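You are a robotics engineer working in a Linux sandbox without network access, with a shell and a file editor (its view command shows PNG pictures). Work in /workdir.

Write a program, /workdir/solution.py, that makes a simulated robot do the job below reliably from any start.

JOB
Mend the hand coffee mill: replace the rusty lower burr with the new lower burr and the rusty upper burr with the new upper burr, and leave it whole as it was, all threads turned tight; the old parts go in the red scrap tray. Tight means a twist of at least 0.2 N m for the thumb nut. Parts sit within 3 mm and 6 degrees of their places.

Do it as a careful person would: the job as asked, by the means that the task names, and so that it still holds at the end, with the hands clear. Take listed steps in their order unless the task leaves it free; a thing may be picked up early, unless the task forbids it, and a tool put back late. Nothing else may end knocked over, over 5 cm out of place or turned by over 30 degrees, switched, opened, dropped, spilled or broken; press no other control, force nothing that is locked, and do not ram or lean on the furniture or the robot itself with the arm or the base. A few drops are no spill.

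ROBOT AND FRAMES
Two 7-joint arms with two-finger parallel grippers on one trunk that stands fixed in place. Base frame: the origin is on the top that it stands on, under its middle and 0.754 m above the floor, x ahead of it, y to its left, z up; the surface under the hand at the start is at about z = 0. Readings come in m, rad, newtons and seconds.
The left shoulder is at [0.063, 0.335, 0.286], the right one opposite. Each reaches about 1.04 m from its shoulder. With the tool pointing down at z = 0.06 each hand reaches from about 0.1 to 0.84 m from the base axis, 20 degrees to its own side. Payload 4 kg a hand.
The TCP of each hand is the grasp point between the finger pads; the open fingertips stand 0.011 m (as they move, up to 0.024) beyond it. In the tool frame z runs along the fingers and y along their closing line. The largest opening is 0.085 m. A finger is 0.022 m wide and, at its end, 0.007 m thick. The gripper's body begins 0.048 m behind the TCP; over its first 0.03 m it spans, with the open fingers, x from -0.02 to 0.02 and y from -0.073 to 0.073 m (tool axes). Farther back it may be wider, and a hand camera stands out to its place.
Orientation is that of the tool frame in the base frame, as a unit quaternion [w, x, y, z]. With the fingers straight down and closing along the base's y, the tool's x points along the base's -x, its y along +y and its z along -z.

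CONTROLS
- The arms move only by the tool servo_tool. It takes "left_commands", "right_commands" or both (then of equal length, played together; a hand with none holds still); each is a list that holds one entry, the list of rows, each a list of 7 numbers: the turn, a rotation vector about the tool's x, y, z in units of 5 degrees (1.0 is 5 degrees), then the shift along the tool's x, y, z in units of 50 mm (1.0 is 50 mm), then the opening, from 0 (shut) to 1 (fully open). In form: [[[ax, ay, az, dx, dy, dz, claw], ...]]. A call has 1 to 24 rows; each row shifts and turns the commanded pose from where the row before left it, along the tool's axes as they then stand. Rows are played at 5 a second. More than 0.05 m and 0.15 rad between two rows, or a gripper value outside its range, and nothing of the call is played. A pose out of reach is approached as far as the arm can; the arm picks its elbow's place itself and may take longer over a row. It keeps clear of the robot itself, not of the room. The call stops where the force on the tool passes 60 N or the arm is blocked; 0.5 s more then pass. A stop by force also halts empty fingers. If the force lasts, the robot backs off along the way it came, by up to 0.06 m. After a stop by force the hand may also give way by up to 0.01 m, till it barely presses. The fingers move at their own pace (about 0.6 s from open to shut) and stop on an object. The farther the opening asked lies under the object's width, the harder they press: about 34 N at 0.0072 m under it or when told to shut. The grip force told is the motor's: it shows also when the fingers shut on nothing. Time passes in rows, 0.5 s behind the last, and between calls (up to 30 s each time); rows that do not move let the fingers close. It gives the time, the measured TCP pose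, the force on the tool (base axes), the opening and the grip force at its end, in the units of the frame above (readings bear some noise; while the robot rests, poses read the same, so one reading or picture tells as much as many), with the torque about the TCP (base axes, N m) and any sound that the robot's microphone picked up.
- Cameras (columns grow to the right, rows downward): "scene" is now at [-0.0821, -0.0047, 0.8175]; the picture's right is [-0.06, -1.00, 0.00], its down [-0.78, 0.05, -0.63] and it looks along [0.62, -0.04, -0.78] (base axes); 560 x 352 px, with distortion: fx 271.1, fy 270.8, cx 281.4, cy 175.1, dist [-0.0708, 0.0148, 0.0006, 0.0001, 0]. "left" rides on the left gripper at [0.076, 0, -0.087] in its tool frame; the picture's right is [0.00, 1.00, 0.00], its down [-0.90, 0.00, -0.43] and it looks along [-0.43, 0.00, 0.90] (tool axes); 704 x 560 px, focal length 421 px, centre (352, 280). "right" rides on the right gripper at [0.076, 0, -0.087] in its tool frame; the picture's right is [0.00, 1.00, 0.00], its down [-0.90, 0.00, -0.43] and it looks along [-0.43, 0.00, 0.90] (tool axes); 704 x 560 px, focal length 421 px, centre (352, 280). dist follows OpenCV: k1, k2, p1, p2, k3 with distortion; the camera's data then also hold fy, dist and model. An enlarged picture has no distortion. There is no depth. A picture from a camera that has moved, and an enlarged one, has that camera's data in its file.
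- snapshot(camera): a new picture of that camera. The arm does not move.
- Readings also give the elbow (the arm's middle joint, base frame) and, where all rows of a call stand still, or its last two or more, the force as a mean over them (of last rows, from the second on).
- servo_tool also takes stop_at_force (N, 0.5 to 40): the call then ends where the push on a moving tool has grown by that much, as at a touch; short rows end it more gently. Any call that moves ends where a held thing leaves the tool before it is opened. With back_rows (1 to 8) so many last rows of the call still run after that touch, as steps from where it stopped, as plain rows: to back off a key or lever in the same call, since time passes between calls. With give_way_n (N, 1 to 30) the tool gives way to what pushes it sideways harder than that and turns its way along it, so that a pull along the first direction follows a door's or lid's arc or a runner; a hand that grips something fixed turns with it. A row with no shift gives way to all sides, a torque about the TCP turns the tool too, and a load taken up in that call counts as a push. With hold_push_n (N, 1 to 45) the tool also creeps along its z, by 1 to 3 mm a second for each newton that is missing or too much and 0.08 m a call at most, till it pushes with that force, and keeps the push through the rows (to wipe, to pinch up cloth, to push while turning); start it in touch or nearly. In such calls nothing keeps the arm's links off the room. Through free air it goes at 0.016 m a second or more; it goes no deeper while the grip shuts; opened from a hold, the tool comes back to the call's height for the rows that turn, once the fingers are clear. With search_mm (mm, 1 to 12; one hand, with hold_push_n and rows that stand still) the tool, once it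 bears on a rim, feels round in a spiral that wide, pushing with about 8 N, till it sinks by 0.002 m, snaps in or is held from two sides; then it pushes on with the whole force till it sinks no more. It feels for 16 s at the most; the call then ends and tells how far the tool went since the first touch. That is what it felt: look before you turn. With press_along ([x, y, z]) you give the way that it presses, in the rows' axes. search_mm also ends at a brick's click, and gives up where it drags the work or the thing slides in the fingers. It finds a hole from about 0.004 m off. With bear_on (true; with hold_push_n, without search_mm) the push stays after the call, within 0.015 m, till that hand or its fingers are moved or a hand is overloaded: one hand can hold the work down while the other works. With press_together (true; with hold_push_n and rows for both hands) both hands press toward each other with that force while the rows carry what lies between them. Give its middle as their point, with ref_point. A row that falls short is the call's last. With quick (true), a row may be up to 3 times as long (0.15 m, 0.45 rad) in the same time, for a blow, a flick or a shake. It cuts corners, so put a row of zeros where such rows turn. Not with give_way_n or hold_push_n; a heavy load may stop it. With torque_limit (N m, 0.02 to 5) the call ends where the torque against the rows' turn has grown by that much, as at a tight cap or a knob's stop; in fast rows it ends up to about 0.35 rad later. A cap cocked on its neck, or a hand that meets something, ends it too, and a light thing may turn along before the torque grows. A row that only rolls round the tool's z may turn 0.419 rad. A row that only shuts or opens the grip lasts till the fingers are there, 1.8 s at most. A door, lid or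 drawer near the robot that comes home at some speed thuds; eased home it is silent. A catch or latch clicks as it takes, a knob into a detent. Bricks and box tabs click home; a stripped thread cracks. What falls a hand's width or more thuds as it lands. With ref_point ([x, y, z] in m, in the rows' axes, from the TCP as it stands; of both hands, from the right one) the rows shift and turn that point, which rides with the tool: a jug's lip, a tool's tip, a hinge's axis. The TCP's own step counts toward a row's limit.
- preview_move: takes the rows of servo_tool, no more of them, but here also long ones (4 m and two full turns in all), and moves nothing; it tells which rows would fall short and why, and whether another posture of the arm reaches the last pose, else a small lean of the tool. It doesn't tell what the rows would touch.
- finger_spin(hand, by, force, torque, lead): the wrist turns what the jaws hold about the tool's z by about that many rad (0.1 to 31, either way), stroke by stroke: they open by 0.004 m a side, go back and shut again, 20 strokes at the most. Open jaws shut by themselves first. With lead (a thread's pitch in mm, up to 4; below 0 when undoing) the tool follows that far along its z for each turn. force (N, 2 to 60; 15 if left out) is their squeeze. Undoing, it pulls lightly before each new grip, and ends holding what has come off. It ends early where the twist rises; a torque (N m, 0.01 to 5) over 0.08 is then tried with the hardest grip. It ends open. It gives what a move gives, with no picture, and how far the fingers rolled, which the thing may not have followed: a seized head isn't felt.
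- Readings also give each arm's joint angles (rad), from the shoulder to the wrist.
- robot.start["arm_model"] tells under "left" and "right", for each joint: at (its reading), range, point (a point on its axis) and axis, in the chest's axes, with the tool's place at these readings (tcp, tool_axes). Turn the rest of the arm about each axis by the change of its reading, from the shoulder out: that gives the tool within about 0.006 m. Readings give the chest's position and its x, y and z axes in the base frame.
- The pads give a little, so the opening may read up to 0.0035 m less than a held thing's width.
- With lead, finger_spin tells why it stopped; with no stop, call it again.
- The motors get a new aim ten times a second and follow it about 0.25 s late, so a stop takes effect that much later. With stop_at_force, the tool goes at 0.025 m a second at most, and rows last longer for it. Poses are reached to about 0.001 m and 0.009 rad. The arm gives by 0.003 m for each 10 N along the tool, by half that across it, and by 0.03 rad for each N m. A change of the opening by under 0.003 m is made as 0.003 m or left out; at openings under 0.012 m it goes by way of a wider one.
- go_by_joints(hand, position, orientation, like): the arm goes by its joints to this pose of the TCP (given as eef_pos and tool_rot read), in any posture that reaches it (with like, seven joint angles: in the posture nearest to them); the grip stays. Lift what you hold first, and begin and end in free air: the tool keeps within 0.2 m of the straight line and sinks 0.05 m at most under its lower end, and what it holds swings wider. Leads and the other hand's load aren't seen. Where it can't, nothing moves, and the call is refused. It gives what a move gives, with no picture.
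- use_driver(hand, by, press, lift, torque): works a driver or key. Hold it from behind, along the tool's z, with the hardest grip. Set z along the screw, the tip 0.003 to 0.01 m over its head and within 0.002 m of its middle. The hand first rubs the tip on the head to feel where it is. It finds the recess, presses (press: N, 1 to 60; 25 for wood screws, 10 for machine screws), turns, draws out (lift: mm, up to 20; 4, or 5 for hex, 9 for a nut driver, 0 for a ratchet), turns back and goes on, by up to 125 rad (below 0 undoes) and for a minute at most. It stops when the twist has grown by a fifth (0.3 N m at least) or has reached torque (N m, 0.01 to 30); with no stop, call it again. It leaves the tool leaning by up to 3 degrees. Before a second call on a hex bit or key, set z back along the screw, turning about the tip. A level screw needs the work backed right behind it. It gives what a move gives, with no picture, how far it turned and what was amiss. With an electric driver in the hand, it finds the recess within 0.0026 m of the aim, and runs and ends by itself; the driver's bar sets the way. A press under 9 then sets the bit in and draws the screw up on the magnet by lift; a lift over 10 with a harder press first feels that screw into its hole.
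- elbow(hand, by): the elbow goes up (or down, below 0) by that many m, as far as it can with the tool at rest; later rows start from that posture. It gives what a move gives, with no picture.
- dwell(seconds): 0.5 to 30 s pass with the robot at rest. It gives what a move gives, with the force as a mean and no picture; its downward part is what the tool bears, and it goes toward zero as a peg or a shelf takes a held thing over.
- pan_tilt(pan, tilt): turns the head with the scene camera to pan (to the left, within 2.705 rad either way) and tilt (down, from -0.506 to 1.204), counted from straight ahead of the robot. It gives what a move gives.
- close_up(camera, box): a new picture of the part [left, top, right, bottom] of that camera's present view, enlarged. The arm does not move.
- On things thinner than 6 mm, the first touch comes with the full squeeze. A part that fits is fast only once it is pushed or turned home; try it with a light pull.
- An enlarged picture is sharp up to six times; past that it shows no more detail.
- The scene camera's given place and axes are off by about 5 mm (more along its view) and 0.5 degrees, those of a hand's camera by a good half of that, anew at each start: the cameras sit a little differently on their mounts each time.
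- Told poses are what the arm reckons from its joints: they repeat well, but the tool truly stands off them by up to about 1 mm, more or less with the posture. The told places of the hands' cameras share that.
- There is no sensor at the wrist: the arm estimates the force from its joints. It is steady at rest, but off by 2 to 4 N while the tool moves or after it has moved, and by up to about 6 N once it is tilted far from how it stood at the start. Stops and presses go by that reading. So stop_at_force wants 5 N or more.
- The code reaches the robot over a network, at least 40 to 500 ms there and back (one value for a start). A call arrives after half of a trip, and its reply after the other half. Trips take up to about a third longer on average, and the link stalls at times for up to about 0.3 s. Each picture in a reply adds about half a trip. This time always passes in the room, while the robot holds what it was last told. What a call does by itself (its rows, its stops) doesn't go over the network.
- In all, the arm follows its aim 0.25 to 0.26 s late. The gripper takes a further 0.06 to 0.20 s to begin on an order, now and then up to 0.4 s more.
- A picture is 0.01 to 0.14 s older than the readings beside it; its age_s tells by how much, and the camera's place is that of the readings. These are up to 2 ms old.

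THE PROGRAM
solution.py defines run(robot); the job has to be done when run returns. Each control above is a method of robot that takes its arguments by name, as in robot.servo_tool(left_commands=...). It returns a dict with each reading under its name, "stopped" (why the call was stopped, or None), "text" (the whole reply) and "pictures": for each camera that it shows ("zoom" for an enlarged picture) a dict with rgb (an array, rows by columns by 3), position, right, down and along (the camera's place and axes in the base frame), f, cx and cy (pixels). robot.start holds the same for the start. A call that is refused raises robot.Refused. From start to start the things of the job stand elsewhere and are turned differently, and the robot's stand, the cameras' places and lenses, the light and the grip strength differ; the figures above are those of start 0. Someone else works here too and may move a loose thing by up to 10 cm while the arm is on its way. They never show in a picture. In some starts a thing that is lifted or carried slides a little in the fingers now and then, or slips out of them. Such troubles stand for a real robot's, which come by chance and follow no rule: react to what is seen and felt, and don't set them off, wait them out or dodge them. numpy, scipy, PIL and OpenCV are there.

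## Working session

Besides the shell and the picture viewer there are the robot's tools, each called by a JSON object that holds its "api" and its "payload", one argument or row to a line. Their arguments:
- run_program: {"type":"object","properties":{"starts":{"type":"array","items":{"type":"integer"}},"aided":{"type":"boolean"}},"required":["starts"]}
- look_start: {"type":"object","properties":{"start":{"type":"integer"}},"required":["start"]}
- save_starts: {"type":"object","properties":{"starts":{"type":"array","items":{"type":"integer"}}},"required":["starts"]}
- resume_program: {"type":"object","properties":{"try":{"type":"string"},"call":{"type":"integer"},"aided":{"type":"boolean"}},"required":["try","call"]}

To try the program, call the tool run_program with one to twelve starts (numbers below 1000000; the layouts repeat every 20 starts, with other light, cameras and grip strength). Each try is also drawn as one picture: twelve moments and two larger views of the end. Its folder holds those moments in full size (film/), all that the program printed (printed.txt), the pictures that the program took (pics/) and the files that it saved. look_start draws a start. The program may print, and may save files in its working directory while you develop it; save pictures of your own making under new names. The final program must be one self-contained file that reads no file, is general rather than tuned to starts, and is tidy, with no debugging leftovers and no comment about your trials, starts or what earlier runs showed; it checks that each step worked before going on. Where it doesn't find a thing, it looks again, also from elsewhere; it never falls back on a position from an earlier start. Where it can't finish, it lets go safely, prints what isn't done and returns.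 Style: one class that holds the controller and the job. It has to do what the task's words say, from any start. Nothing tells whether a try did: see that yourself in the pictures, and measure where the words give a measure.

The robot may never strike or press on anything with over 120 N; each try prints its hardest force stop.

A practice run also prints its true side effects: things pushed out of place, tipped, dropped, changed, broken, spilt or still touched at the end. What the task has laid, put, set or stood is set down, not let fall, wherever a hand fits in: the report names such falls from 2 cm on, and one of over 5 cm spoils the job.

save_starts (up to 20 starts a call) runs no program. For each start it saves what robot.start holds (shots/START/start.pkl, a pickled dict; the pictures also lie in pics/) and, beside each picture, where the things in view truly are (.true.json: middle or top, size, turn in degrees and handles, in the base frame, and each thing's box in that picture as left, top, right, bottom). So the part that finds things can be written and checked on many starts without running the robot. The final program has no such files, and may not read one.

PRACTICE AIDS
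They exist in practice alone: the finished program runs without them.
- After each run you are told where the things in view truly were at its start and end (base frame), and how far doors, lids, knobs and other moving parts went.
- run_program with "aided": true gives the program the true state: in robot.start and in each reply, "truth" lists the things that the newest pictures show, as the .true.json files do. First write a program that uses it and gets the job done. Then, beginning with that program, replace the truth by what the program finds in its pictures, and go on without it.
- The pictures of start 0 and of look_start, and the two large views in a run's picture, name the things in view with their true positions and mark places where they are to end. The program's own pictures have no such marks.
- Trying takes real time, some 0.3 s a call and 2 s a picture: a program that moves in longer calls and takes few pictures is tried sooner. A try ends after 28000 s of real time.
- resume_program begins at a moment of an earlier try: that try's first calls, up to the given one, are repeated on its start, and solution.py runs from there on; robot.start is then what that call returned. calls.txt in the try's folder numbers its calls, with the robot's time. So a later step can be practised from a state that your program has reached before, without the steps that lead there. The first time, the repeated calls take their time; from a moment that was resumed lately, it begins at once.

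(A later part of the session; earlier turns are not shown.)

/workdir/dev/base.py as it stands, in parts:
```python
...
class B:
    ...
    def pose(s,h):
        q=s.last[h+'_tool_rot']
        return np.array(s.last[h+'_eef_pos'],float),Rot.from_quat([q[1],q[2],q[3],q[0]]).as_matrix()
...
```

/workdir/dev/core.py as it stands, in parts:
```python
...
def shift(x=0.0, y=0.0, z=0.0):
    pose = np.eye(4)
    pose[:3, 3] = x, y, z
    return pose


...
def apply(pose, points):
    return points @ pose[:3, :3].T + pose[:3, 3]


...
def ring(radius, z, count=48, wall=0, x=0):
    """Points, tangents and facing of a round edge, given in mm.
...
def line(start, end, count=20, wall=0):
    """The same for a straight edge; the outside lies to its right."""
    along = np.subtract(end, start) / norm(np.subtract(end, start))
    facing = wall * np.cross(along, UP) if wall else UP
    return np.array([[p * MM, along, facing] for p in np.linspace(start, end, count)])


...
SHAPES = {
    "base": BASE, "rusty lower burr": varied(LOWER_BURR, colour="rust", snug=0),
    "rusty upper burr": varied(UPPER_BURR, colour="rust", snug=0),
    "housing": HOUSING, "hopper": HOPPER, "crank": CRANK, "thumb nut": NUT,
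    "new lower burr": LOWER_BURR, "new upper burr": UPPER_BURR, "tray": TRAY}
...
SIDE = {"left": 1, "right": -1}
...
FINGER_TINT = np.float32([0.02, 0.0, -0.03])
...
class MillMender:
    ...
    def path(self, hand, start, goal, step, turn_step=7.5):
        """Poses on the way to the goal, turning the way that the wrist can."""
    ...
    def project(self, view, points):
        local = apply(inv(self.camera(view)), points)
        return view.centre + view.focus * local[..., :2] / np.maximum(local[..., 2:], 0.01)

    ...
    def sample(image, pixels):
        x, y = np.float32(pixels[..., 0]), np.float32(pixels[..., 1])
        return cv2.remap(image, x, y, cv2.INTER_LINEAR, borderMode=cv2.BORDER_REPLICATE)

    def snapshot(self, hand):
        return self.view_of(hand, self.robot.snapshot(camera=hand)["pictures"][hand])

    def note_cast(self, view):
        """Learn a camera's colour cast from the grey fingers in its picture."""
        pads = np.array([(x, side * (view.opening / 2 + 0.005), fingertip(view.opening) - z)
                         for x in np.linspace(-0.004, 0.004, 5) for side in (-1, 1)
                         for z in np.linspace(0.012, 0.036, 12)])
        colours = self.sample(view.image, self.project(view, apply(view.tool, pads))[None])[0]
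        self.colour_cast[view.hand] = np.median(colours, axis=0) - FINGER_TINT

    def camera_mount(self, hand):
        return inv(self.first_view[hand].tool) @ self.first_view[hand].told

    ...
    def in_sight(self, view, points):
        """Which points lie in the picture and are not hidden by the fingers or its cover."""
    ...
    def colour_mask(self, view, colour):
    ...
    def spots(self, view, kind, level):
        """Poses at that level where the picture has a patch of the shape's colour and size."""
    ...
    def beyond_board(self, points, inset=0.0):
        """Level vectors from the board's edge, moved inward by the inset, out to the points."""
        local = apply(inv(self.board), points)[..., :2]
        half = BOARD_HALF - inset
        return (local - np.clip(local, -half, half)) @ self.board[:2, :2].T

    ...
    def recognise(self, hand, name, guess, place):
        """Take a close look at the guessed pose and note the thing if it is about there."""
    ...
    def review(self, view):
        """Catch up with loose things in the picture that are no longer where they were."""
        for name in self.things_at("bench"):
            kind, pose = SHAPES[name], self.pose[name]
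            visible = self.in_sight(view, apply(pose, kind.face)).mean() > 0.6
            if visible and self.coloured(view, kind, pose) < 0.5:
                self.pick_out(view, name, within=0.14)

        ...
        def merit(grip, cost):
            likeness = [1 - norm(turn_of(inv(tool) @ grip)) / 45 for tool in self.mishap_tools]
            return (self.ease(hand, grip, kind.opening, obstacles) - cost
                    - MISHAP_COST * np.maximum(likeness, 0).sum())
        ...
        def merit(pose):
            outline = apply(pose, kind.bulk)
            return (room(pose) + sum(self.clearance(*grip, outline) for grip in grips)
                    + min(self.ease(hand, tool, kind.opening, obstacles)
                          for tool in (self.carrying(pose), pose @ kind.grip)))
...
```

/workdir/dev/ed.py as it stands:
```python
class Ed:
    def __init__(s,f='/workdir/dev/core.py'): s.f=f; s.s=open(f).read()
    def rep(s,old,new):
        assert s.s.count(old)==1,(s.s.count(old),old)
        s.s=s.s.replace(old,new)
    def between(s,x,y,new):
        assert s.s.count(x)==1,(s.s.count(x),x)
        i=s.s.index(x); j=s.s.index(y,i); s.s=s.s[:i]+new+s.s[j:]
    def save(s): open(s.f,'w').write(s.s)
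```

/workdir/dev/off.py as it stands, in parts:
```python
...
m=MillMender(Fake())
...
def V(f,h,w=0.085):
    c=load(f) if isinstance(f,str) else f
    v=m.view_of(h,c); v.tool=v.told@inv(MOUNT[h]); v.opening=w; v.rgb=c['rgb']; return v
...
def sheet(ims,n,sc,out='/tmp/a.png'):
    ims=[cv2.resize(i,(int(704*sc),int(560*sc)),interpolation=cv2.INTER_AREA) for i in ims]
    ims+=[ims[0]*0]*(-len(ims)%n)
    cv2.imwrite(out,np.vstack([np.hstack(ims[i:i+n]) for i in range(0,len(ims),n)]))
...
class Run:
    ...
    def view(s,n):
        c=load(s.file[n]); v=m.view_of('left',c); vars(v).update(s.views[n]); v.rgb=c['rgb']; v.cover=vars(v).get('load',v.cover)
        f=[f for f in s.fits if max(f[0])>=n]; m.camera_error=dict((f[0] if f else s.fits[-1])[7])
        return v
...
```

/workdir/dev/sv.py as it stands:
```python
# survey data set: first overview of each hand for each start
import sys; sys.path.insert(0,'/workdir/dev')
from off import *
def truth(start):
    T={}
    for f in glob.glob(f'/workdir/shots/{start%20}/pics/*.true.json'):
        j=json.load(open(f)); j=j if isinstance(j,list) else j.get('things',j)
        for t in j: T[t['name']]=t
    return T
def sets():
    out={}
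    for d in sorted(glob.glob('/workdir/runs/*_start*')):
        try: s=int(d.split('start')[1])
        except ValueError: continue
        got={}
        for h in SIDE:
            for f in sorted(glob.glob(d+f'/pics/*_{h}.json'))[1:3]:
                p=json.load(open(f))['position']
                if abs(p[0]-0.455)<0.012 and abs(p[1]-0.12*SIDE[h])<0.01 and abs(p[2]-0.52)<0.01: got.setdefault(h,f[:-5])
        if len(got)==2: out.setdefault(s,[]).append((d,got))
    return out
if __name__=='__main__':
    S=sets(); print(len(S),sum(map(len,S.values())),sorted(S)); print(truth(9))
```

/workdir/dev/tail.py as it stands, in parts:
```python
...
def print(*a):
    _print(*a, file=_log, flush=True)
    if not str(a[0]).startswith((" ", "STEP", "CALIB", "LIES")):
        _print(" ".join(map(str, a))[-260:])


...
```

```bash
cd /workdir/dev && cat > t13.py <<'X'
from sv import *
S=sets(); ims=[]
for s in (2,1022):
    d,got=S[s][-1]; T=truth(s); h='right'
    v=V(got[h],h)
    for wb in (0,1):
        m.colour_cast[h]=0.0
        if wb: m.note_cast(v)
        xy=np.array(T['new lower burr']['centre'][:2])
        sp=m.spots(v,SHAPES['new lower burr'],0.012)
        c=m.colour_cast[h]
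        print(s,wb,c-np.mean(c),[np.round(p[:2,3],3).tolist() for p in sp],xy)
        px=m.project(v,np.array([*xy,0.012])).astype(int)
        mask=m.colour_mask(v,'steel')
        im=v.rgb[:,:,::-1].copy()
        if wb==0: ims.append(im.copy())
        im[mask>0]=(0.5*im[mask>0]+[0,127,0]).astype(np.uint8)
        cv2.circle(im,tuple(px),30,(0,0,255),1)
        ims.append(im)
        I=v.image-c
        for nm,off in (('burr',(0,14)),('beyond',(0,-35)),('before',(0,35))):
            p=px+off; q=I[max(0,p[1]-2):p[1]+3,p[0]-2:p[0]+3].reshape(-1,3).mean(0); print('  ',nm,'r-b',round(q[0]-q[2],2),'light',round(q[1]-np.percentile(I[:,:,1],65),2))
sheet(ims,3,0.8)
X
python3 t13.py
```

```text
2 0 0.0 [[0.596, -0.298], [0.701, -0.25], [0.384, 0.151], [0.302, -0.21]] [ 0.71 -0.26]
   burr r-b 0.03 light 0.04
   beyond r-b 0.05 light 0.03
   before r-b 0.42 light -0.13
2 1 [ 0.06  0.   -0.06] [[0.598, -0.298], [0.391, 0.118], [0.384, -0.294], [0.303, -0.213]] [ 0.71 -0.26]
   burr r-b -0.09 light 0.04
   beyond r-b -0.07 light 0.03
   before r-b 0.3 light -0.13
1022 0 0.0 [[0.595, -0.295], [0.386, 0.121], [0.7, -0.249], [0.301, -0.209]] [ 0.71 -0.26]
   burr r-b -0.02 light 0.02
   beyond r-b 0.02 light -0.03
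   before r-b 0.39 light -0.17
1022 1 [ 0.02 -0.02 -0.  ] [[0.595, -0.295], [0.383, -0.07], [0.386, 0.121], [0.383, -0.141]] [ 0.71 -0.26]
   burr r-b -0.04 light 0.02
   beyond r-b -0.0 light -0.03
   before r-b 0.37 light -0.17
```

View /tmp/a.png

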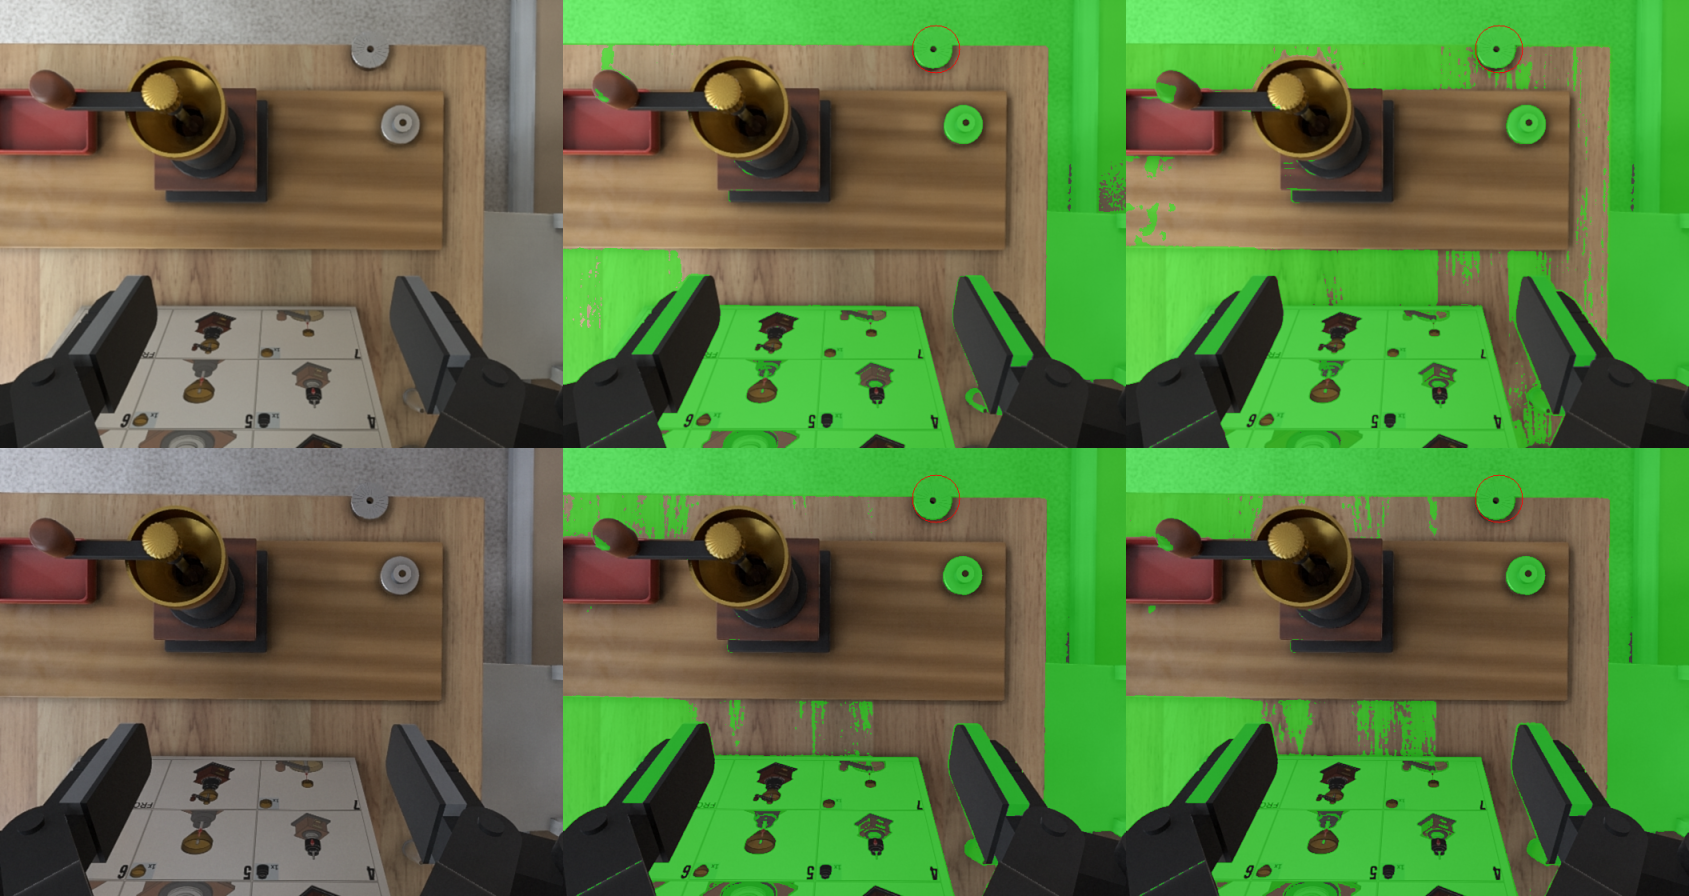

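```bash
cd /workdir/dev && cat > t14.py <<'X'
from sv import *
S=sets(); rows=[]
for s,L in S.items():
    d,got=L[-1]; T=truth(s); h='right'
    v=V(got[h],h); m.note_cast(v); I=v.image-m.colour_cast[h]; rb=I[:,:,0]-I[:,:,2]
    r=[s]
    for k in ('new lower burr','new upper burr'):
        c=T[k]['centre']; z=T[k]['foot_top_z'][0] if 'foot_top_z' in T[k] else 0.012
        P=apply(shift(c[0],c[1],z),ring(19,12,24)[:,0]); x=m.sample(rb,m.project(v,P)[None])[0]
        r+=list(np.percentile(x,[10,50,90]))
    ax=T['bean hopper']['centre']
    P=np.array([(ax[0]+0.125,y,0) for y in np.arange(-0.35,-0.1,0.005)]); x=m.sample(rb,m.project(v,P)[None])[0]
    r+=list(np.percentile(x,[30,50,90]))
    P=np.array([(ax[0]-0.1,y,0.012) for y in np.arange(-0.28,0.25,0.005)]); x=m.sample(rb,m.project(v,P)[None])[0]
    r+=list(np.percentile(x,[15,50,90]))
    r+=[T['new lower burr']['centre'][2],T['new upper burr']['centre'][2]]
    rows.append(r)
for r in sorted(rows,key=lambda r:r[0]%20): print(r[0],np.array(r[1:]))
X
python3 t14.py
```

```text
0 [-0.16 -0.15 -0.14 -0.14 -0.11 -0.09  0.3   0.3   0.33  0.34  0.4   0.5   0.02  0.02]
1000 [-0.15 -0.15 -0.14 -0.13 -0.1  -0.08  0.3   0.31  0.34  0.35  0.4   0.49  0.02  0.02]
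1020 [-0.15 -0.15 -0.15 -0.13 -0.11 -0.09  0.26  0.27  0.3   0.34  0.4   0.46  0.02  0.02]
1 [0.07 0.08 0.1  0.09 0.13 0.15 0.45 0.46 0.51 0.52 0.57 0.67 0.01 0.02]
1001 [-0.06 -0.04  0.05 -0.05 -0.01  0.01  0.28  0.31  0.35  0.38  0.44  0.49  0.01  0.02]
1021 [-0.09 -0.09 -0.05 -0.08 -0.04 -0.02  0.26  0.28  0.33  0.36  0.43  0.47  0.01  0.02]
2 [-0.09 -0.08 -0.07 -0.08 -0.03 -0.01  0.28  0.29  0.32  0.38  0.43  0.47  0.01  0.02]
1002 [0.03 0.03 0.04 0.05 0.09 0.1  0.43 0.44 0.47 0.49 0.56 0.6  0.01 0.02]
1022 [-0.04 -0.03 -0.03 -0.06 -0.    0.04  0.35  0.36  0.38  0.44  0.48  0.53  0.01  0.02]
3 [-0.07 -0.06 -0.02 -0.11 -0.02  0.05  0.3   0.32  0.35  0.37  0.42  0.5   0.02  0.02]
1003 [0.07 0.08 0.1  0.08 0.11 0.14 0.45 0.47 0.49 0.52 0.57 0.64 0.02 0.02]
1023 [-0.11 -0.1  -0.07 -0.1  -0.05 -0.01  0.28  0.3   0.33  0.36  0.41  0.47  0.02  0.02]
1004 [0.08 0.08 0.09 0.05 0.07 0.09 0.47 0.48 0.5  0.51 0.58 0.65 0.02 0.02]
4 [-0.11 -0.11 -0.1  -0.13 -0.11 -0.09  0.24  0.25  0.28  0.31  0.37  0.47  0.02  0.02]
1024 [-0.07 -0.07 -0.06 -0.1  -0.07 -0.05  0.3   0.31  0.34  0.38  0.44  0.51  0.02  0.02]
5 [-0.13 -0.12 -0.11 -0.07 -0.04 -0.03  0.29  0.3   0.34  0.37  0.41  0.47  0.02  0.02]
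1005 [-0.09 -0.09 -0.08 -0.05 -0.01  0.02  0.32  0.33  0.37  0.42  0.46  0.5   0.02  0.02]
1025 [-0.03 -0.02 -0.02  0.03  0.05  0.07  0.41  0.43  0.46  0.48  0.55  0.59  0.02  0.02]
1006 [0.07 0.08 0.09 0.07 0.11 0.13 0.41 0.43 0.46 0.48 0.55 0.6  0.02 0.02]
6 [-0.08 -0.07 -0.05 -0.07 -0.03 -0.    0.28  0.29  0.33  0.34  0.4   0.48  0.02  0.02]
1026 [-0.06 -0.05  0.05 -0.08 -0.02  0.16  0.3   0.32  0.35  0.37  0.44  0.5   0.02  0.02]
7 [-0.07 -0.06 -0.03 -0.08 -0.02  0.02  0.31  0.34  0.36  0.37  0.43  0.49  0.02  0.02]
1007 [0.05 0.05 0.07 0.05 0.08 0.1  0.42 0.44 0.47 0.48 0.54 0.6  0.02 0.02]
1027 [-0.04 -0.03 -0.02 -0.04 -0.    0.03  0.35  0.37  0.4   0.41  0.48  0.54  0.02  0.02]
8 [-0.13 -0.11 -0.11 -0.12 -0.08 -0.07  0.3   0.31  0.34  0.37  0.42  0.5   0.02  0.02]
1008 [-0.01 -0.    0.   -0.01  0.02  0.05  0.4   0.41  0.43  0.47  0.52  0.6   0.02  0.02]
1028 [-0.12 -0.11 -0.09 -0.14 -0.09 -0.03  0.28  0.29  0.31  0.36  0.41  0.48  0.02  0.02]
9 [-0.11 -0.11 -0.08 -0.08 -0.03 -0.02  0.3   0.32  0.35  0.35  0.4   0.52  0.02  0.02]
1009 [0.03 0.04 0.04 0.07 0.11 0.14 0.41 0.43 0.46 0.47 0.54 0.61 0.02 0.02]
1029 [-0.1  -0.09 -0.09 -0.06 -0.03  0.01  0.32  0.33  0.37  0.37  0.43  0.51  0.02  0.02]
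10 [0.03 0.04 0.16 0.06 0.12 0.38 0.44 0.46 0.49 0.5  0.55 0.65 0.02 0.02]
1010 [-0.11 -0.11 -0.1  -0.06 -0.02 -0.01  0.32  0.33  0.37  0.39  0.45  0.5   0.02  0.02]
1030 [-0.04 -0.04 -0.03 -0.01  0.04  0.07  0.36  0.38  0.41  0.43  0.5   0.55  0.02  0.02]
11 [-0.09 -0.08  0.49 -0.09 -0.05 -0.02  0.29  0.32  0.34  0.39  0.43  0.47  0.01  0.02]
1011 [0.07 0.09 0.1  0.08 0.12 0.13 0.44 0.47 0.49 0.51 0.57 0.64 0.01 0.02]
1031 [-0.08 -0.06 -0.05 -0.12 -0.04  0.01  0.29  0.31  0.35  0.34  0.4   0.51  0.01  0.02]
12 [0.07 0.07 0.08 0.07 0.11 0.13 0.41 0.47 0.5  0.53 0.59 0.69 0.01 0.02]
1012 [-0.16 -0.15 -0.07 -0.15 -0.13 -0.1   0.24  0.27  0.3   0.34  0.4   0.47  0.01  0.02]
1032 [-0.02 -0.01 -0.01 -0.01  0.02  0.04  0.34  0.39  0.43  0.44  0.51  0.61  0.01  0.02]
13 [0.04 0.05 0.05 0.07 0.11 0.15 0.42 0.44 0.47 0.5  0.55 0.62 0.02 0.02]
1013 [-0.1  -0.09 -0.09 -0.05 -0.02 -0.01  0.33  0.34  0.37  0.41  0.46  0.5   0.02  0.02]
1033 [0.   0.01 0.02 0.05 0.09 0.11 0.41 0.43 0.46 0.5  0.55 0.6  0.02 0.02]
14 [-0.02  0.05  0.07 -0.13 -0.12 -0.1   0.28  0.29  0.32  0.33  0.38  0.48  0.02  0.02]
1014 [-0.04  0.05  0.08 -0.13 -0.11 -0.08  0.29  0.3   0.32  0.34  0.4   0.5   0.02  0.02]
1034 [0.19 0.26 0.36 0.07 0.09 0.11 0.49 0.5  0.53 0.55 0.6  0.7  0.02 0.02]
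1015 [-0.05 -0.03  0.47 -0.07 -0.03 -0.02  0.27  0.3   0.35  0.37  0.44  0.48  0.02  0.02]
15 [-0.04 -0.02  0.5  -0.05 -0.02 -0.01  0.29  0.32  0.37  0.41  0.46  0.51  0.02  0.02]
1035 [ 0.02  0.08  0.57 -0.01  0.03  0.05  0.32  0.35  0.42  0.44  0.51  0.55  0.02  0.02]
1016 [ 0.16  0.19  0.21 -0.    0.04  0.06  0.43  0.44  0.45  0.47  0.53  0.62  0.01  0.02]
16 [0.2  0.27 0.28 0.09 0.12 0.13 0.52 0.53 0.55 0.57 0.63 0.72 0.01 0.02]
1017 [-0.01 -0.    0.02  0.04  0.08  0.1   0.41  0.43  0.47  0.52  0.55  0.61  0.01  0.02]
58 [0.17 0.24 0.26 0.05 0.07 0.1  0.46 0.47 0.49 0.52 0.57 0.66 0.01 0.02]
1018 [0.15 0.22 0.25 0.05 0.07 0.09 0.45 0.46 0.49 0.51 0.56 0.65 0.01 0.02]
1019 [0.11 0.11 0.12 0.1  0.13 0.15 0.49 0.52 0.55 0.58 0.65 0.71 0.01 0.02]
```

```bash
cd /workdir/dev && cat > t15.py <<'X'
from sv import *
import matplotlib; matplotlib.use('Agg')
X
python3 t15.py 2>&1 | tail -1
cat > t15.py <<'X'
from sv import *
S=sets(); rows=[]
for s,L in S.items():
    d,got=L[-1]; T=truth(s); r=[s]
    for h in SIDE:
        v=V(got[h],h); m.note_cast(v); c=m.colour_cast[h]+FINGER_TINT
        ax=T['bean hopper']['centre']
        P=np.array([(ax[0]-0.12,y,0.012) for y in np.arange(-0.2,0.2,0.005)]); x=np.median(m.sample(v.image,m.project(v,P)[None])[0],0)
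        r+=[np.exp(c[1])-10,c[0]-c[2],c[1]-(c[0]+c[2])/2,np.exp(x[1])-10,x[0]-x[2],x[1]-(x[0]+x[2])/2]
    rows.append(r)
R=np.array(rows)
for r in sorted(rows,key=lambda r:r[11]-r[8]): print(int(r[0]),np.array(r[1:7]),np.array(r[7:]),round(r[5]-r[2],2),round(r[11]-r[8],2))
print(R.std(0))
X
python3 t15.py
```

```text
ModuleNotFoundError: No module named 'matplotlib'
14 [34.4   0.24 -0.01 86.34  0.71  0.05] [32.92  0.26  0.01 93.15  0.64  0.05] 0.47 0.38
4 [33.33  0.06 -0.01 80.48  0.65  0.05] [ 39.15   0.25  -0.   109.33   0.63   0.03] 0.6 0.38
1020 [27.65  0.17  0.   78.77  0.64  0.07] [ 38.     0.18   0.02 106.08   0.56   0.05] 0.47 0.38
1012 [67.75 -0.08  0.02 92.61  0.56  0.08] [ 41.54   0.06   0.03 110.23   0.45   0.07] 0.64 0.39
11 [44.74  0.08  0.01 72.75  0.77  0.07] [ 33.25   0.27   0.02 100.34   0.66   0.06] 0.68 0.39
1000 [23.04  0.14  0.01 69.6   0.64  0.07] [33.33  0.2   0.01 89.66  0.6   0.04] 0.5 0.39
6 [52.83 -0.07  0.01 77.52  0.55  0.07] [ 39.66   0.13   0.   114.16   0.52   0.04] 0.62 0.4
1031 [42.99  0.35 -0.05 73.36  0.97  0.02] [33.91  0.21 -0.   94.05  0.61  0.04] 0.62 0.4
1028 [36.82  0.11 -0.   82.36  0.66  0.05] [ 42.07   0.13   0.01 114.15   0.52   0.04] 0.55 0.4
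1014 [27.86  0.09 -0.   78.32  0.57  0.06] [ 38.08   0.14   0.01 105.22   0.54   0.05] 0.49 0.4
5 [31.66  0.15  0.01 68.23  0.74  0.07] [34.59  0.24  0.04 94.32  0.64  0.06] 0.59 0.4
1023 [58.51  0.04  0.01 82.58  0.69  0.06] [34.51  0.13  0.   96.84  0.53  0.04] 0.65 0.4
2 [33.9   0.06  0.01 75.38  0.64  0.07] [32.92  0.17  0.01 96.93  0.57  0.05] 0.59 0.4
0 [46.04  0.08  0.02 68.71  0.76  0.08] [32.74  0.24  0.03 89.67  0.64  0.07] 0.68 0.4
8 [24.89  0.1  -0.   71.25  0.66  0.05] [32.34  0.2   0.01 89.72  0.62  0.03] 0.56 0.41
1021 [22.72  0.17 -0.01 68.49  0.68  0.05] [31.57  0.21  0.01 95.96  0.62  0.04] 0.51 0.41
9 [41.38 -0.02  0.   68.18  0.67  0.08] [36.25  0.11  0.02 96.68  0.52  0.05] 0.69 0.41
7 [46.53 -0.03 -0.   66.85  0.62  0.05] [32.66  0.15 -0.02 93.72  0.57  0.03] 0.64 0.42
3 [40.57  0.01  0.   73.03  0.62  0.05] [ 36.44   0.06  -0.   102.6    0.48   0.03] 0.61 0.42
1005 [ 62.42  -0.02   0.01 100.59   0.62   0.06] [ 41.75   0.08   0.03 118.24   0.5    0.07] 0.64 0.42
1015 [56.73 -0.01  0.02 86.82  0.64  0.08] [ 42.71   0.2    0.01 124.64   0.62   0.06] 0.65 0.42
15 [32.82  0.03  0.   75.37  0.61  0.06] [32.19 -0.01  0.03 94.22  0.41  0.06] 0.58 0.43
1029 [37.6   0.04  0.03 82.03  0.62  0.09] [ 39.06   0.13   0.02 102.17   0.56   0.06] 0.57 0.43
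1010 [29.53  0.15  0.01 87.66  0.67  0.07] [ 40.08   0.16   0.01 112.87   0.59   0.06] 0.52 0.43
1001 [36.98  0.08  0.02 79.5   0.68  0.07] [ 40.04   0.14   0.02 112.78   0.56   0.05] 0.6 0.43
1026 [39.15  0.04 -0.02 87.48  0.58  0.05] [ 41.33   0.06  -0.03 118.89   0.49   0.03] 0.55 0.43
1024 [23.64  0.16 -0.01 71.66  0.68  0.05] [ 37.79   0.27  -0.04 104.5    0.7    0.02] 0.53 0.43
1013 [47.52  0.   -0.02 81.75  0.64  0.05] [32.34  0.08  0.   97.66  0.52  0.04] 0.64 0.44
1022 [24.96  0.   -0.01 76.91  0.56  0.04] [26.92  0.07 -0.02 78.8   0.52  0.02] 0.56 0.45
1027 [49.33 -0.01  0.   74.12  0.64  0.06] [30.54  0.13  0.   89.04  0.58  0.05] 0.65 0.45
1035 [49.58  0.04 -0.01 82.56  0.69  0.06] [ 55.44   0.13   0.01 102.9    0.61   0.05] 0.66 0.48
1030 [37.61 -0.01  0.01 85.08  0.6   0.07] [34.27  0.1  -0.02 93.23  0.59  0.04] 0.61 0.49
1025 [35.63  0.1   0.01 74.16  0.71  0.07] [ 36.03   0.06   0.   105.56   0.56   0.04] 0.61 0.49
1002 [29.19  0.16 -0.03 67.6   0.76  0.03] [ 39.53   0.07  -0.01 106.33   0.58   0.04] 0.6 0.51
1032 [55.38  0.01 -0.   79.87  0.65  0.05] [39.8   0.05  0.   99.29  0.56  0.04] 0.63 0.51
1008 [24.14  0.1  -0.   70.48  0.65  0.06] [ 43.39   0.07   0.01 104.48   0.58   0.04] 0.55 0.51
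1016 [25.7  -0.02 -0.01 65.87  0.58  0.05] [43.32  0.02 -0.01 96.81  0.55  0.03] 0.6 0.52
1007 [49.33  0.04  0.02 74.44  0.7   0.07] [34.94  0.08  0.02 93.79  0.6   0.06] 0.66 0.53
1033 [44.25  0.07  0.   61.97  0.72  0.07] [ 47.     0.15   0.01 112.86   0.68   0.05] 0.64 0.53
1006 [28.31  0.13  0.   81.55  0.67  0.08] [ 44.23   0.01   0.02 109.43   0.54   0.06] 0.54 0.53
1009 [39.98  0.02 -0.   84.23  0.66  0.06] [ 40.44   0.08   0.02 106.44   0.62   0.07] 0.64 0.54
1017 [29.1  -0.07 -0.   62.    0.57  0.06] [36.03  0.01 -0.01 87.6   0.55  0.03] 0.64 0.54
10 [44.82  0.02 -0.   70.96  0.66  0.06] [47.63  0.06 -0.01 97.09  0.61  0.03] 0.63 0.55
1018 [36.02  0.1   0.01 66.82  0.72  0.08] [41.12  0.    0.02 96.37  0.55  0.07] 0.63 0.55
13 [38.95 -0.03  0.01 87.76  0.58  0.07] [ 51.82   0.04   0.01 102.56   0.59   0.05] 0.61 0.55
1003 [49.95 -0.08 -0.01 72.52  0.56  0.05] [39.09 -0.01 -0.01 82.81  0.55  0.03] 0.64 0.56
1004 [21.5   0.18  0.02 62.4   0.67  0.07] [ 53.74   0.03   0.   107.38   0.6    0.04] 0.49 0.57
58 [27.39  0.12 -0.   74.95  0.66  0.06] [ 51.33   0.05   0.02 102.61   0.62   0.05] 0.54 0.57
1011 [18.17  0.02  0.01 44.47  0.6   0.07] [ 59.08   0.08  -0.02 103.35   0.65   0.02] 0.57 0.57
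1 [48.45 -0.   -0.   76.9   0.65  0.06] [57.22  0.01 -0.   96.81  0.58  0.04] 0.65 0.58
1034 [50.02  0.03 -0.02 66.16  0.67  0.03] [40.6  -0.05  0.   79.64  0.54  0.04] 0.64 0.59
12 [36.96 -0.03  0.   76.35  0.58  0.06] [54.84 -0.04 -0.   99.24  0.56  0.04] 0.62 0.6
16 [48.83  0.01 -0.   75.52  0.69  0.06] [ 57.2   -0.05   0.01 105.17   0.57   0.05] 0.68 0.62
1019 [49.1  -0.05  0.01 84.97  0.63  0.07] [ 63.81  -0.09  -0.   114.12   0.54   0.04] 0.68 0.63
[474.7   11.36   0.08   0.01   9.08   0.07   0.01   8.19   0.09   0.02   9.7    0.05   0.01]
```

```bash
cd /workdir/dev && cat > t16.py <<'X'
from sv import *
S=sets(); ims=[]
for s in (1034,16,58,1012,1019,0):
    d,got=S[s][-1]; T=truth(s); h='right'
    v=V(got[h],h); im=v.rgb[:,:,::-1].copy()
    px=m.project(v,np.array([*T['new lower burr']['centre'][:2],0.012])).astype(int); cv2.circle(im,tuple(px),34,(0,0,255),1); cv2.putText(im,str(s),(5,25),0,0.8,(0,0,255),2)
    ims.append(im)
sheet(ims,3,0.8)
X
python3 t16.py
```

```text
(no output)
```

View /tmp/a.png

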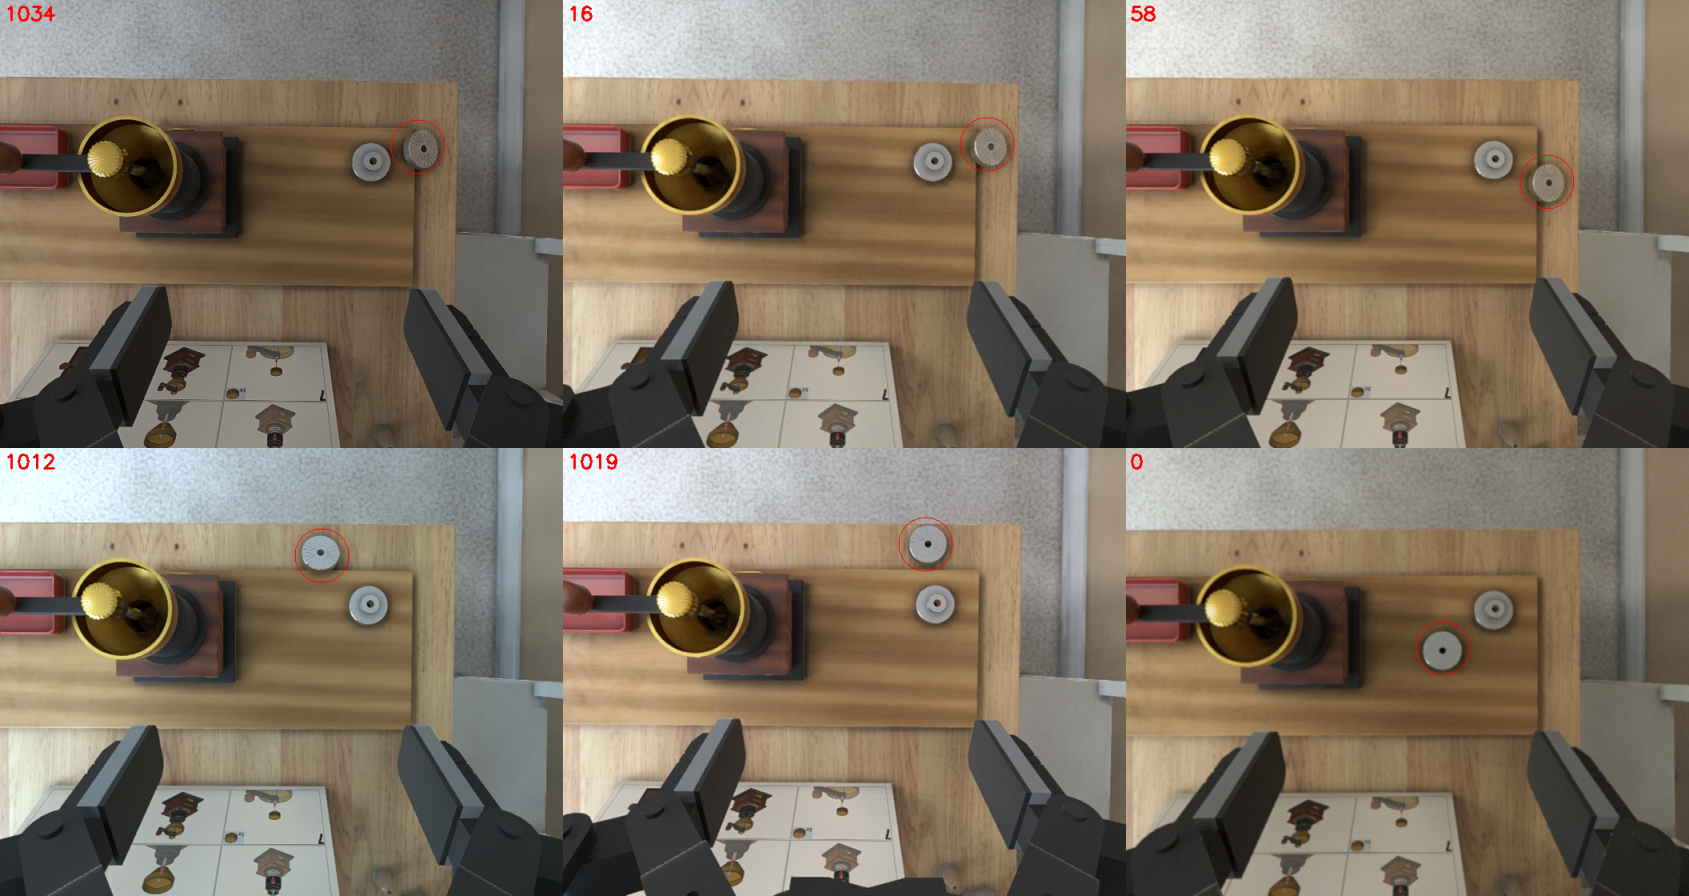

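```bash
cd /workdir/dev && ls ../runs/033_start1031/pics | head -8; cat > t17.py <<'X'
from sv import *
S=sets(); rows=[]
G=np.array([(x,y,0.012) for x in np.arange(0.38,0.63,0.01) for y in np.arange(-0.3,0.31,0.01)])
def wood(v):
    c=m.sample(v.image,m.project(v,G[m.in_sight(v,G)])[None])[0]
    return np.median(c-c[:,1:2],0)
def tint(v,P):
    c=m.sample(v.image,m.project(v,P)[None])[0]; return np.median(c-c[:,1:2],0)
for s,L in S.items():
    d,got=L[-1]; T=truth(s); r=[s]
    for h in SIDE:
        v=V(got[h],h); f=d+f'/pics/000_{h}'
        v0=V(f,h) if os.path.exists(f+'.json') else v
        w0,w=wood(v0),wood(v)
        ax=T['bean hopper']['centre']
        b=tint(v,apply(shift(*ax[:2],0.164),ring(43.3,54)[:,0]))
        c=T['new upper burr']['centre']
        u=tint(v,apply(shift(*c[:2],0.012),ring(20,12)[:,0])) if h=='right' else tint(v,apply(shift(ax[0],ax[1],0.224),line((0,25,12),(0,60,12))[:,0]))
        r+=[w0[0],w0[2],w[0],w[2],b[0],b[2],u[0],u[2]]
    rows.append(r)
R=np.array(rows)
for k,h in ((1,'left'),(9,'right')):
    X=R[:,k:k+8]; print(h,'mean',X.mean(0),'sd',np.round(X.std(0),3).tolist())
    rb=X[:,0::2]-X[:,1::2]
    for j,n in ((0,'start'),(1,'overview')):
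        e=rb-rb[:,j:j+1]; print('  ref',n,'rb mean',e.mean(0),'sd',np.round(e.std(0),3).tolist(),'min',e.min(0),'max',e.max(0))
    print('  none sd',np.round(rb.std(0),3).tolist(),rb.min(0),rb.max(0))
X
python3 t17.py
```

```text
000_left.json
000_left.png
000_right.json
000_right.png
000_scene.json
000_scene.png
012_right.json
012_right.png
left mean [ 0.25 -0.35  0.24 -0.34  0.29 -0.64  0.01  0.  ] sd [0.039, 0.032, 0.039, 0.033, 0.061, 0.09, 0.041, 0.033]
  ref start rb mean [ 0.   -0.01  0.34 -0.59] sd [0.0, 0.008, 0.108, 0.026] min [ 0.   -0.03  0.03 -0.62] max [ 0.    0.    0.48 -0.43]
  ref overview rb mean [ 0.01  0.    0.35 -0.57] sd [0.008, 0.0, 0.112, 0.029] min [-0.    0.    0.04 -0.61] max [ 0.03  0.    0.51 -0.42]
  none sd [0.067, 0.067, 0.131, 0.07] [ 0.48  0.46  0.56 -0.11] [0.9  0.89 1.37 0.33]
right mean [ 0.23 -0.31  0.22 -0.3   0.22 -0.57  0.02 -0.04] sd [0.032, 0.03, 0.032, 0.031, 0.053, 0.051, 0.033, 0.031]
  ref start rb mean [ 0.   -0.01  0.25 -0.48] sd [0.0, 0.015, 0.07, 0.034] min [ 0.   -0.04  0.   -0.54] max [ 0.    0.02  0.43 -0.39]
  ref overview rb mean [ 0.01  0.    0.26 -0.46] sd [0.015, 0.0, 0.074, 0.038] min [-0.02  0.    0.01 -0.53] max [ 0.04  0.    0.45 -0.41]
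  none sd [0.055, 0.056, 0.08, 0.059] [ 0.4   0.37  0.57 -0.11] [0.65 0.66 0.99 0.18]
```

```bash
cd /workdir/dev && python3 - <<'X'
from ed import Ed
e=Ed()
e.rep('FINGER_TINT = np.float32([0.02, 0.0, -0.03])\n','WOOD_TINT = np.float32([0.235, 0.0, -0.32])\n')
e.rep('''        self.colour_cast = dict.fromkeys(SIDE, 0.0)
''','''        self.colour_cast = {hand: self.cast_of(self.first_view[hand]) for hand in SIDE}
''')
e.between('    def note_cast(self, view):','    def camera_mount(','''    def cast_of(self, view):
        """A camera's colour cast, from the wood that makes up most of the bench."""
        bench = np.mgrid[0.38:0.63:0.01, -0.3:0.31:0.01, 0:1].reshape(3, -1).T
        pixels = self.project(view, bench[self.in_sight(view, bench)])
        if len(pixels) < len(bench) / 3:
            return 0.0
        colours = self.sample(view.image, pixels[None])[0]
        return np.median(colours - colours[:, 1:2], axis=0) - WOOD_TINT

''')
e.rep('''            view = self.snapshot(hand)
            if not self.held:
                self.note_cast(view)
            yield view
''','''            yield self.snapshot(hand)
''')
e.rep('def spots(self, view, kind, level):','def spots(self, view, kind, level, most=4):')
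e.rep('''            for _ in range(4):
                best = places[merit.argmax()]''','''            for _ in range(most):
                best = places[merit.argmax()]''')
e.between('        for guess in self.spots(view, kind, level)[:4]:','    def review(','''        guesses = [guess for guess in self.spots(view, kind, level, 8)
                   if norm((guess - self.pose.get(name, guess))[:2, 3]) < within
                   and (self.board is None or norm(self.beyond_board(guess[:3, 3])) < 0.1)]
        return any(self.recognise(view.hand, name, guess, place) for guess in guesses[:5])

''')
e.save()
X
cat > t12.py <<'X'
from sv import *
S=sets(); bad={}; n=0; rank={}; col={}
for s,L in S.items():
    d,got=L[-1]; T=truth(s); ax=np.array(T['bean hopper']['centre'][:2]); n+=1
    for h in SIDE:
        v=V(got[h],h); c=m.cast_of(V(d+f'/pics/000_{h}',h))
        if np.isscalar(c): print('no cast',s,h)
        for extra in (-0.03,0,0.03):
            m.colour_cast[h]=c+np.float32([extra,0,-extra])
            todo=[('hopper',ax,0.164)]+([('tray',ax+(0.04,0.255),0.012)] if h=='left' else [(k,np.array(T[k]['centre'][:2]),0.012) for k in ('new lower burr','new upper burr')])
            for name,xy,level in todo:
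                e=[norm(p[:2,3]-xy) for p in m.spots(v,SHAPES[name],level,8)]
                if min(e,default=1)>0.02: bad.setdefault((extra,name,h),[]).append(s)
                else:
                    k=next(i for i,x in enumerate(e) if x<=0.02); rank.setdefault((extra,name,h),[]).append(k)
print(n,bad); 
for k in sorted(rank): print(k,np.bincount(rank[k]))
X
time python3 t12.py
```

```text
54 {}
(-0.03, 'hopper', 'left') [54]
(-0.03, 'hopper', 'right') [54]
(-0.03, 'new lower burr', 'right') [ 8 46]
(-0.03, 'new upper burr', 'right') [48  6]
(-0.03, 'tray', 'left') [54]
(0, 'hopper', 'left') [54]
(0, 'hopper', 'right') [54]
(0, 'new lower burr', 'right') [ 7 47]
(0, 'new upper burr', 'right') [49  5]
(0, 'tray', 'left') [54]
(0.03, 'hopper', 'left') [54]
(0.03, 'hopper', 'right') [54]
(0.03, 'new lower burr', 'right') [11 40  3]
(0.03, 'new upper burr', 'right') [45  9]
(0.03, 'tray', 'left') [54]
real	0m31.356s
user	0m30.638s
sys	0m1.390s
```

{"api": "save_starts", "payload": {
  "starts": [2000,2001,2002,2003,2004,2005,2006,2007,2008,2009,2010,2011,2012,2013,2014,2015,2016,2017,2018,2019]
}}

```text
shots/2000: start.pkl, pics/000_scene.true.json, pics/000_right.true.json, pics/000_left.true.json
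shots/2001: start.pkl, pics/000_scene.true.json, pics/000_right.true.json, pics/000_left.true.json
shots/2002: start.pkl, pics/000_scene.true.json, pics/000_right.true.json, pics/000_left.true.json
shots/2003: start.pkl, pics/000_scene.true.json, pics/000_right.true.json, pics/000_left.true.json
shots/2004: start.pkl, pics/000_scene.true.json, pics/000_right.true.json, pics/000_left.true.json
shots/2005: start.pkl, pics/000_scene.true.json, pics/000_right.true.json, pics/000_left.true.json
shots/2006: start.pkl, pics/000_scene.true.json, pics/000_right.true.json, pics/000_left.true.json
shots/2007: start.pkl, pics/000_scene.true.json, pics/000_right.true.json, pics/000_left.true.json
shots/2008: start.pkl, pics/000_scene.true.json, pics/000_right.true.json, pics/000_left.true.json
shots/2009: start.pkl, pics/000_scene.true.json, pics/000_right.true.json, pics/000_left.true.json
shots/2010: start.pkl, pics/000_scene.true.json, pics/000_right.true.json, pics/000_left.true.json
shots/2011: start.pkl, pics/000_scene.true.json, pics/000_right.true.json, pics/000_left.true.json
shots/2012: start.pkl, pics/000_scene.true.json, pics/000_right.true.json, pics/000_left.true.json
shots/2013: start.pkl, pics/000_scene.true.json, pics/000_right.true.json, pics/000_left.true.json
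shots/2014: start.pkl, pics/000_scene.true.json, pics/000_right.true.json, pics/000_left.true.json
shots/2015: start.pkl, pics/000_scene.true.json, pics/000_right.true.json, pics/000_left.true.json
shots/2016: start.pkl, pics/000_scene.true.json, pics/000_right.true.json, pics/000_left.true.json
shots/2017: start.pkl, pics/000_scene.true.json, pics/000_right.true.json, pics/000_left.true.json
shots/2018: start.pkl, pics/000_scene.true.json, pics/000_right.true.json, pics/000_left.true.json
shots/2019: start.pkl, pics/000_scene.true.json, pics/000_right.true.json, pics/000_left.true.json
```

{"api": "save_starts", "payload": {
  "starts": [2020,2021,2022,2023,2024,2025,2026,2027,2028,2029,2030,2031,2032,2033,2034,2035,2036,2037,2038,2039]
}}

```text
shots/2020: start.pkl, pics/000_scene.true.json, pics/000_right.true.json, pics/000_left.true.json
shots/2021: start.pkl, pics/000_scene.true.json, pics/000_right.true.json, pics/000_left.true.json
shots/2022: start.pkl, pics/000_scene.true.json, pics/000_right.true.json, pics/000_left.true.json
shots/2023: start.pkl, pics/000_scene.true.json, pics/000_right.true.json, pics/000_left.true.json
shots/2024: start.pkl, pics/000_scene.true.json, pics/000_right.true.json, pics/000_left.true.json
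shots/2025: start.pkl, pics/000_scene.true.json, pics/000_right.true.json, pics/000_left.true.json
shots/2026: start.pkl, pics/000_scene.true.json, pics/000_right.true.json, pics/000_left.true.json
shots/2027: start.pkl, pics/000_scene.true.json, pics/000_right.true.json, pics/000_left.true.json
shots/2028: start.pkl, pics/000_scene.true.json, pics/000_right.true.json, pics/000_left.true.json
shots/2029: start.pkl, pics/000_scene.true.json, pics/000_right.true.json, pics/000_left.true.json
shots/2030: start.pkl, pics/000_scene.true.json, pics/000_right.true.json, pics/000_left.true.json
shots/2031: start.pkl, pics/000_scene.true.json, pics/000_right.true.json, pics/000_left.true.json
shots/2032: start.pkl, pics/000_scene.true.json, pics/000_right.true.json, pics/000_left.true.json
shots/2033: start.pkl, pics/000_scene.true.json, pics/000_right.true.json, pics/000_left.true.json
shots/2034: start.pkl, pics/000_scene.true.json, pics/000_right.true.json, pics/000_left.true.json
shots/2035: start.pkl, pics/000_scene.true.json, pics/000_right.true.json, pics/000_left.true.json
shots/2036: start.pkl, pics/000_scene.true.json, pics/000_right.true.json, pics/000_left.true.json
shots/2037: start.pkl, pics/000_scene.true.json, pics/000_right.true.json, pics/000_left.true.json
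shots/2038: start.pkl, pics/000_scene.true.json, pics/000_right.true.json, pics/000_left.true.json
shots/2039: start.pkl, pics/000_scene.true.json, pics/000_right.true.json, pics/000_left.true.json
```

{"api": "save_starts", "payload": {
  "starts": [2040,2041,2042,2043,2044,2045,2046,2047,2048,2049,2050,2051,2052,2053,2054,2055,2056,2057,2058,2059]
}}

```text
shots/2040: start.pkl, pics/000_scene.true.json, pics/000_right.true.json, pics/000_left.true.json
shots/2041: start.pkl, pics/000_scene.true.json, pics/000_right.true.json, pics/000_left.true.json
shots/2042: start.pkl, pics/000_scene.true.json, pics/000_right.true.json, pics/000_left.true.json
shots/2043: start.pkl, pics/000_scene.true.json, pics/000_right.true.json, pics/000_left.true.json
shots/2044: start.pkl, pics/000_scene.true.json, pics/000_right.true.json, pics/000_left.true.json
shots/2045: start.pkl, pics/000_scene.true.json, pics/000_right.true.json, pics/000_left.true.json
shots/2046: start.pkl, pics/000_scene.true.json, pics/000_right.true.json, pics/000_left.true.json
shots/2047: start.pkl, pics/000_scene.true.json, pics/000_right.true.json, pics/000_left.true.json
shots/2048: start.pkl, pics/000_scene.true.json, pics/000_right.true.json, pics/000_left.true.json
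shots/2049: start.pkl, pics/000_scene.true.json, pics/000_right.true.json, pics/000_left.true.json
shots/2050: start.pkl, pics/000_scene.true.json, pics/000_right.true.json, pics/000_left.true.json
shots/2051: start.pkl, pics/000_scene.true.json, pics/000_right.true.json, pics/000_left.true.json
shots/2052: start.pkl, pics/000_scene.true.json, pics/000_right.true.json, pics/000_left.true.json
shots/2053: start.pkl, pics/000_scene.true.json, pics/000_right.true.json, pics/000_left.true.json
shots/2054: start.pkl, pics/000_scene.true.json, pics/000_right.true.json, pics/000_left.true.json
shots/2055: start.pkl, pics/000_scene.true.json, pics/000_right.true.json, pics/000_left.true.json
shots/2056: start.pkl, pics/000_scene.true.json, pics/000_right.true.json, pics/000_left.true.json
shots/2057: start.pkl, pics/000_scene.true.json, pics/000_right.true.json, pics/000_left.true.json
shots/2058: start.pkl, pics/000_scene.true.json, pics/000_right.true.json, pics/000_left.true.json
shots/2059: start.pkl, pics/000_scene.true.json, pics/000_right.true.json, pics/000_left.true.json
```

{"api": "save_starts", "payload": {
  "starts": [2060,2061,2062,2063,2064,2065,2066,2067,2068,2069,2070,2071,2072,2073,2074,2075,2076,2077,2078,2079]
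}}

```text
shots/2060: start.pkl, pics/000_scene.true.json, pics/000_right.true.json, pics/000_left.true.json
shots/2061: start.pkl, pics/000_scene.true.json, pics/000_right.true.json, pics/000_left.true.json
shots/2062: start.pkl, pics/000_scene.true.json, pics/000_right.true.json, pics/000_left.true.json
shots/2063: start.pkl, pics/000_scene.true.json, pics/000_right.true.json, pics/000_left.true.json
shots/2064: start.pkl, pics/000_scene.true.json, pics/000_right.true.json, pics/000_left.true.json
shots/2065: start.pkl, pics/000_scene.true.json, pics/000_right.true.json, pics/000_left.true.json
shots/2066: start.pkl, pics/000_scene.true.json, pics/000_right.true.json, pics/000_left.true.json
shots/2067: start.pkl, pics/000_scene.true.json, pics/000_right.true.json, pics/000_left.true.json
shots/2068: start.pkl, pics/000_scene.true.json, pics/000_right.true.json, pics/000_left.true.json
shots/2069: start.pkl, pics/000_scene.true.json, pics/000_right.true.json, pics/000_left.true.json
shots/2070: start.pkl, pics/000_scene.true.json, pics/000_right.true.json, pics/000_left.true.json
shots/2071: start.pkl, pics/000_scene.true.json, pics/000_right.true.json, pics/000_left.true.json
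shots/2072: start.pkl, pics/000_scene.true.json, pics/000_right.true.json, pics/000_left.true.json
shots/2073: start.pkl, pics/000_scene.true.json, pics/000_right.true.json, pics/000_left.true.json
shots/2074: start.pkl, pics/000_scene.true.json, pics/000_right.true.json, pics/000_left.true.json
shots/2075: start.pkl, pics/000_scene.true.json, pics/000_right.true.json, pics/000_left.true.json
shots/2076: start.pkl, pics/000_scene.true.json, pics/000_right.true.json, pics/000_left.true.json
shots/2077: start.pkl, pics/000_scene.true.json, pics/000_right.true.json, pics/000_left.true.json
shots/2078: start.pkl, pics/000_scene.true.json, pics/000_right.true.json, pics/000_left.true.json
shots/2079: start.pkl, pics/000_scene.true.json, pics/000_right.true.json, pics/000_left.true.json
```

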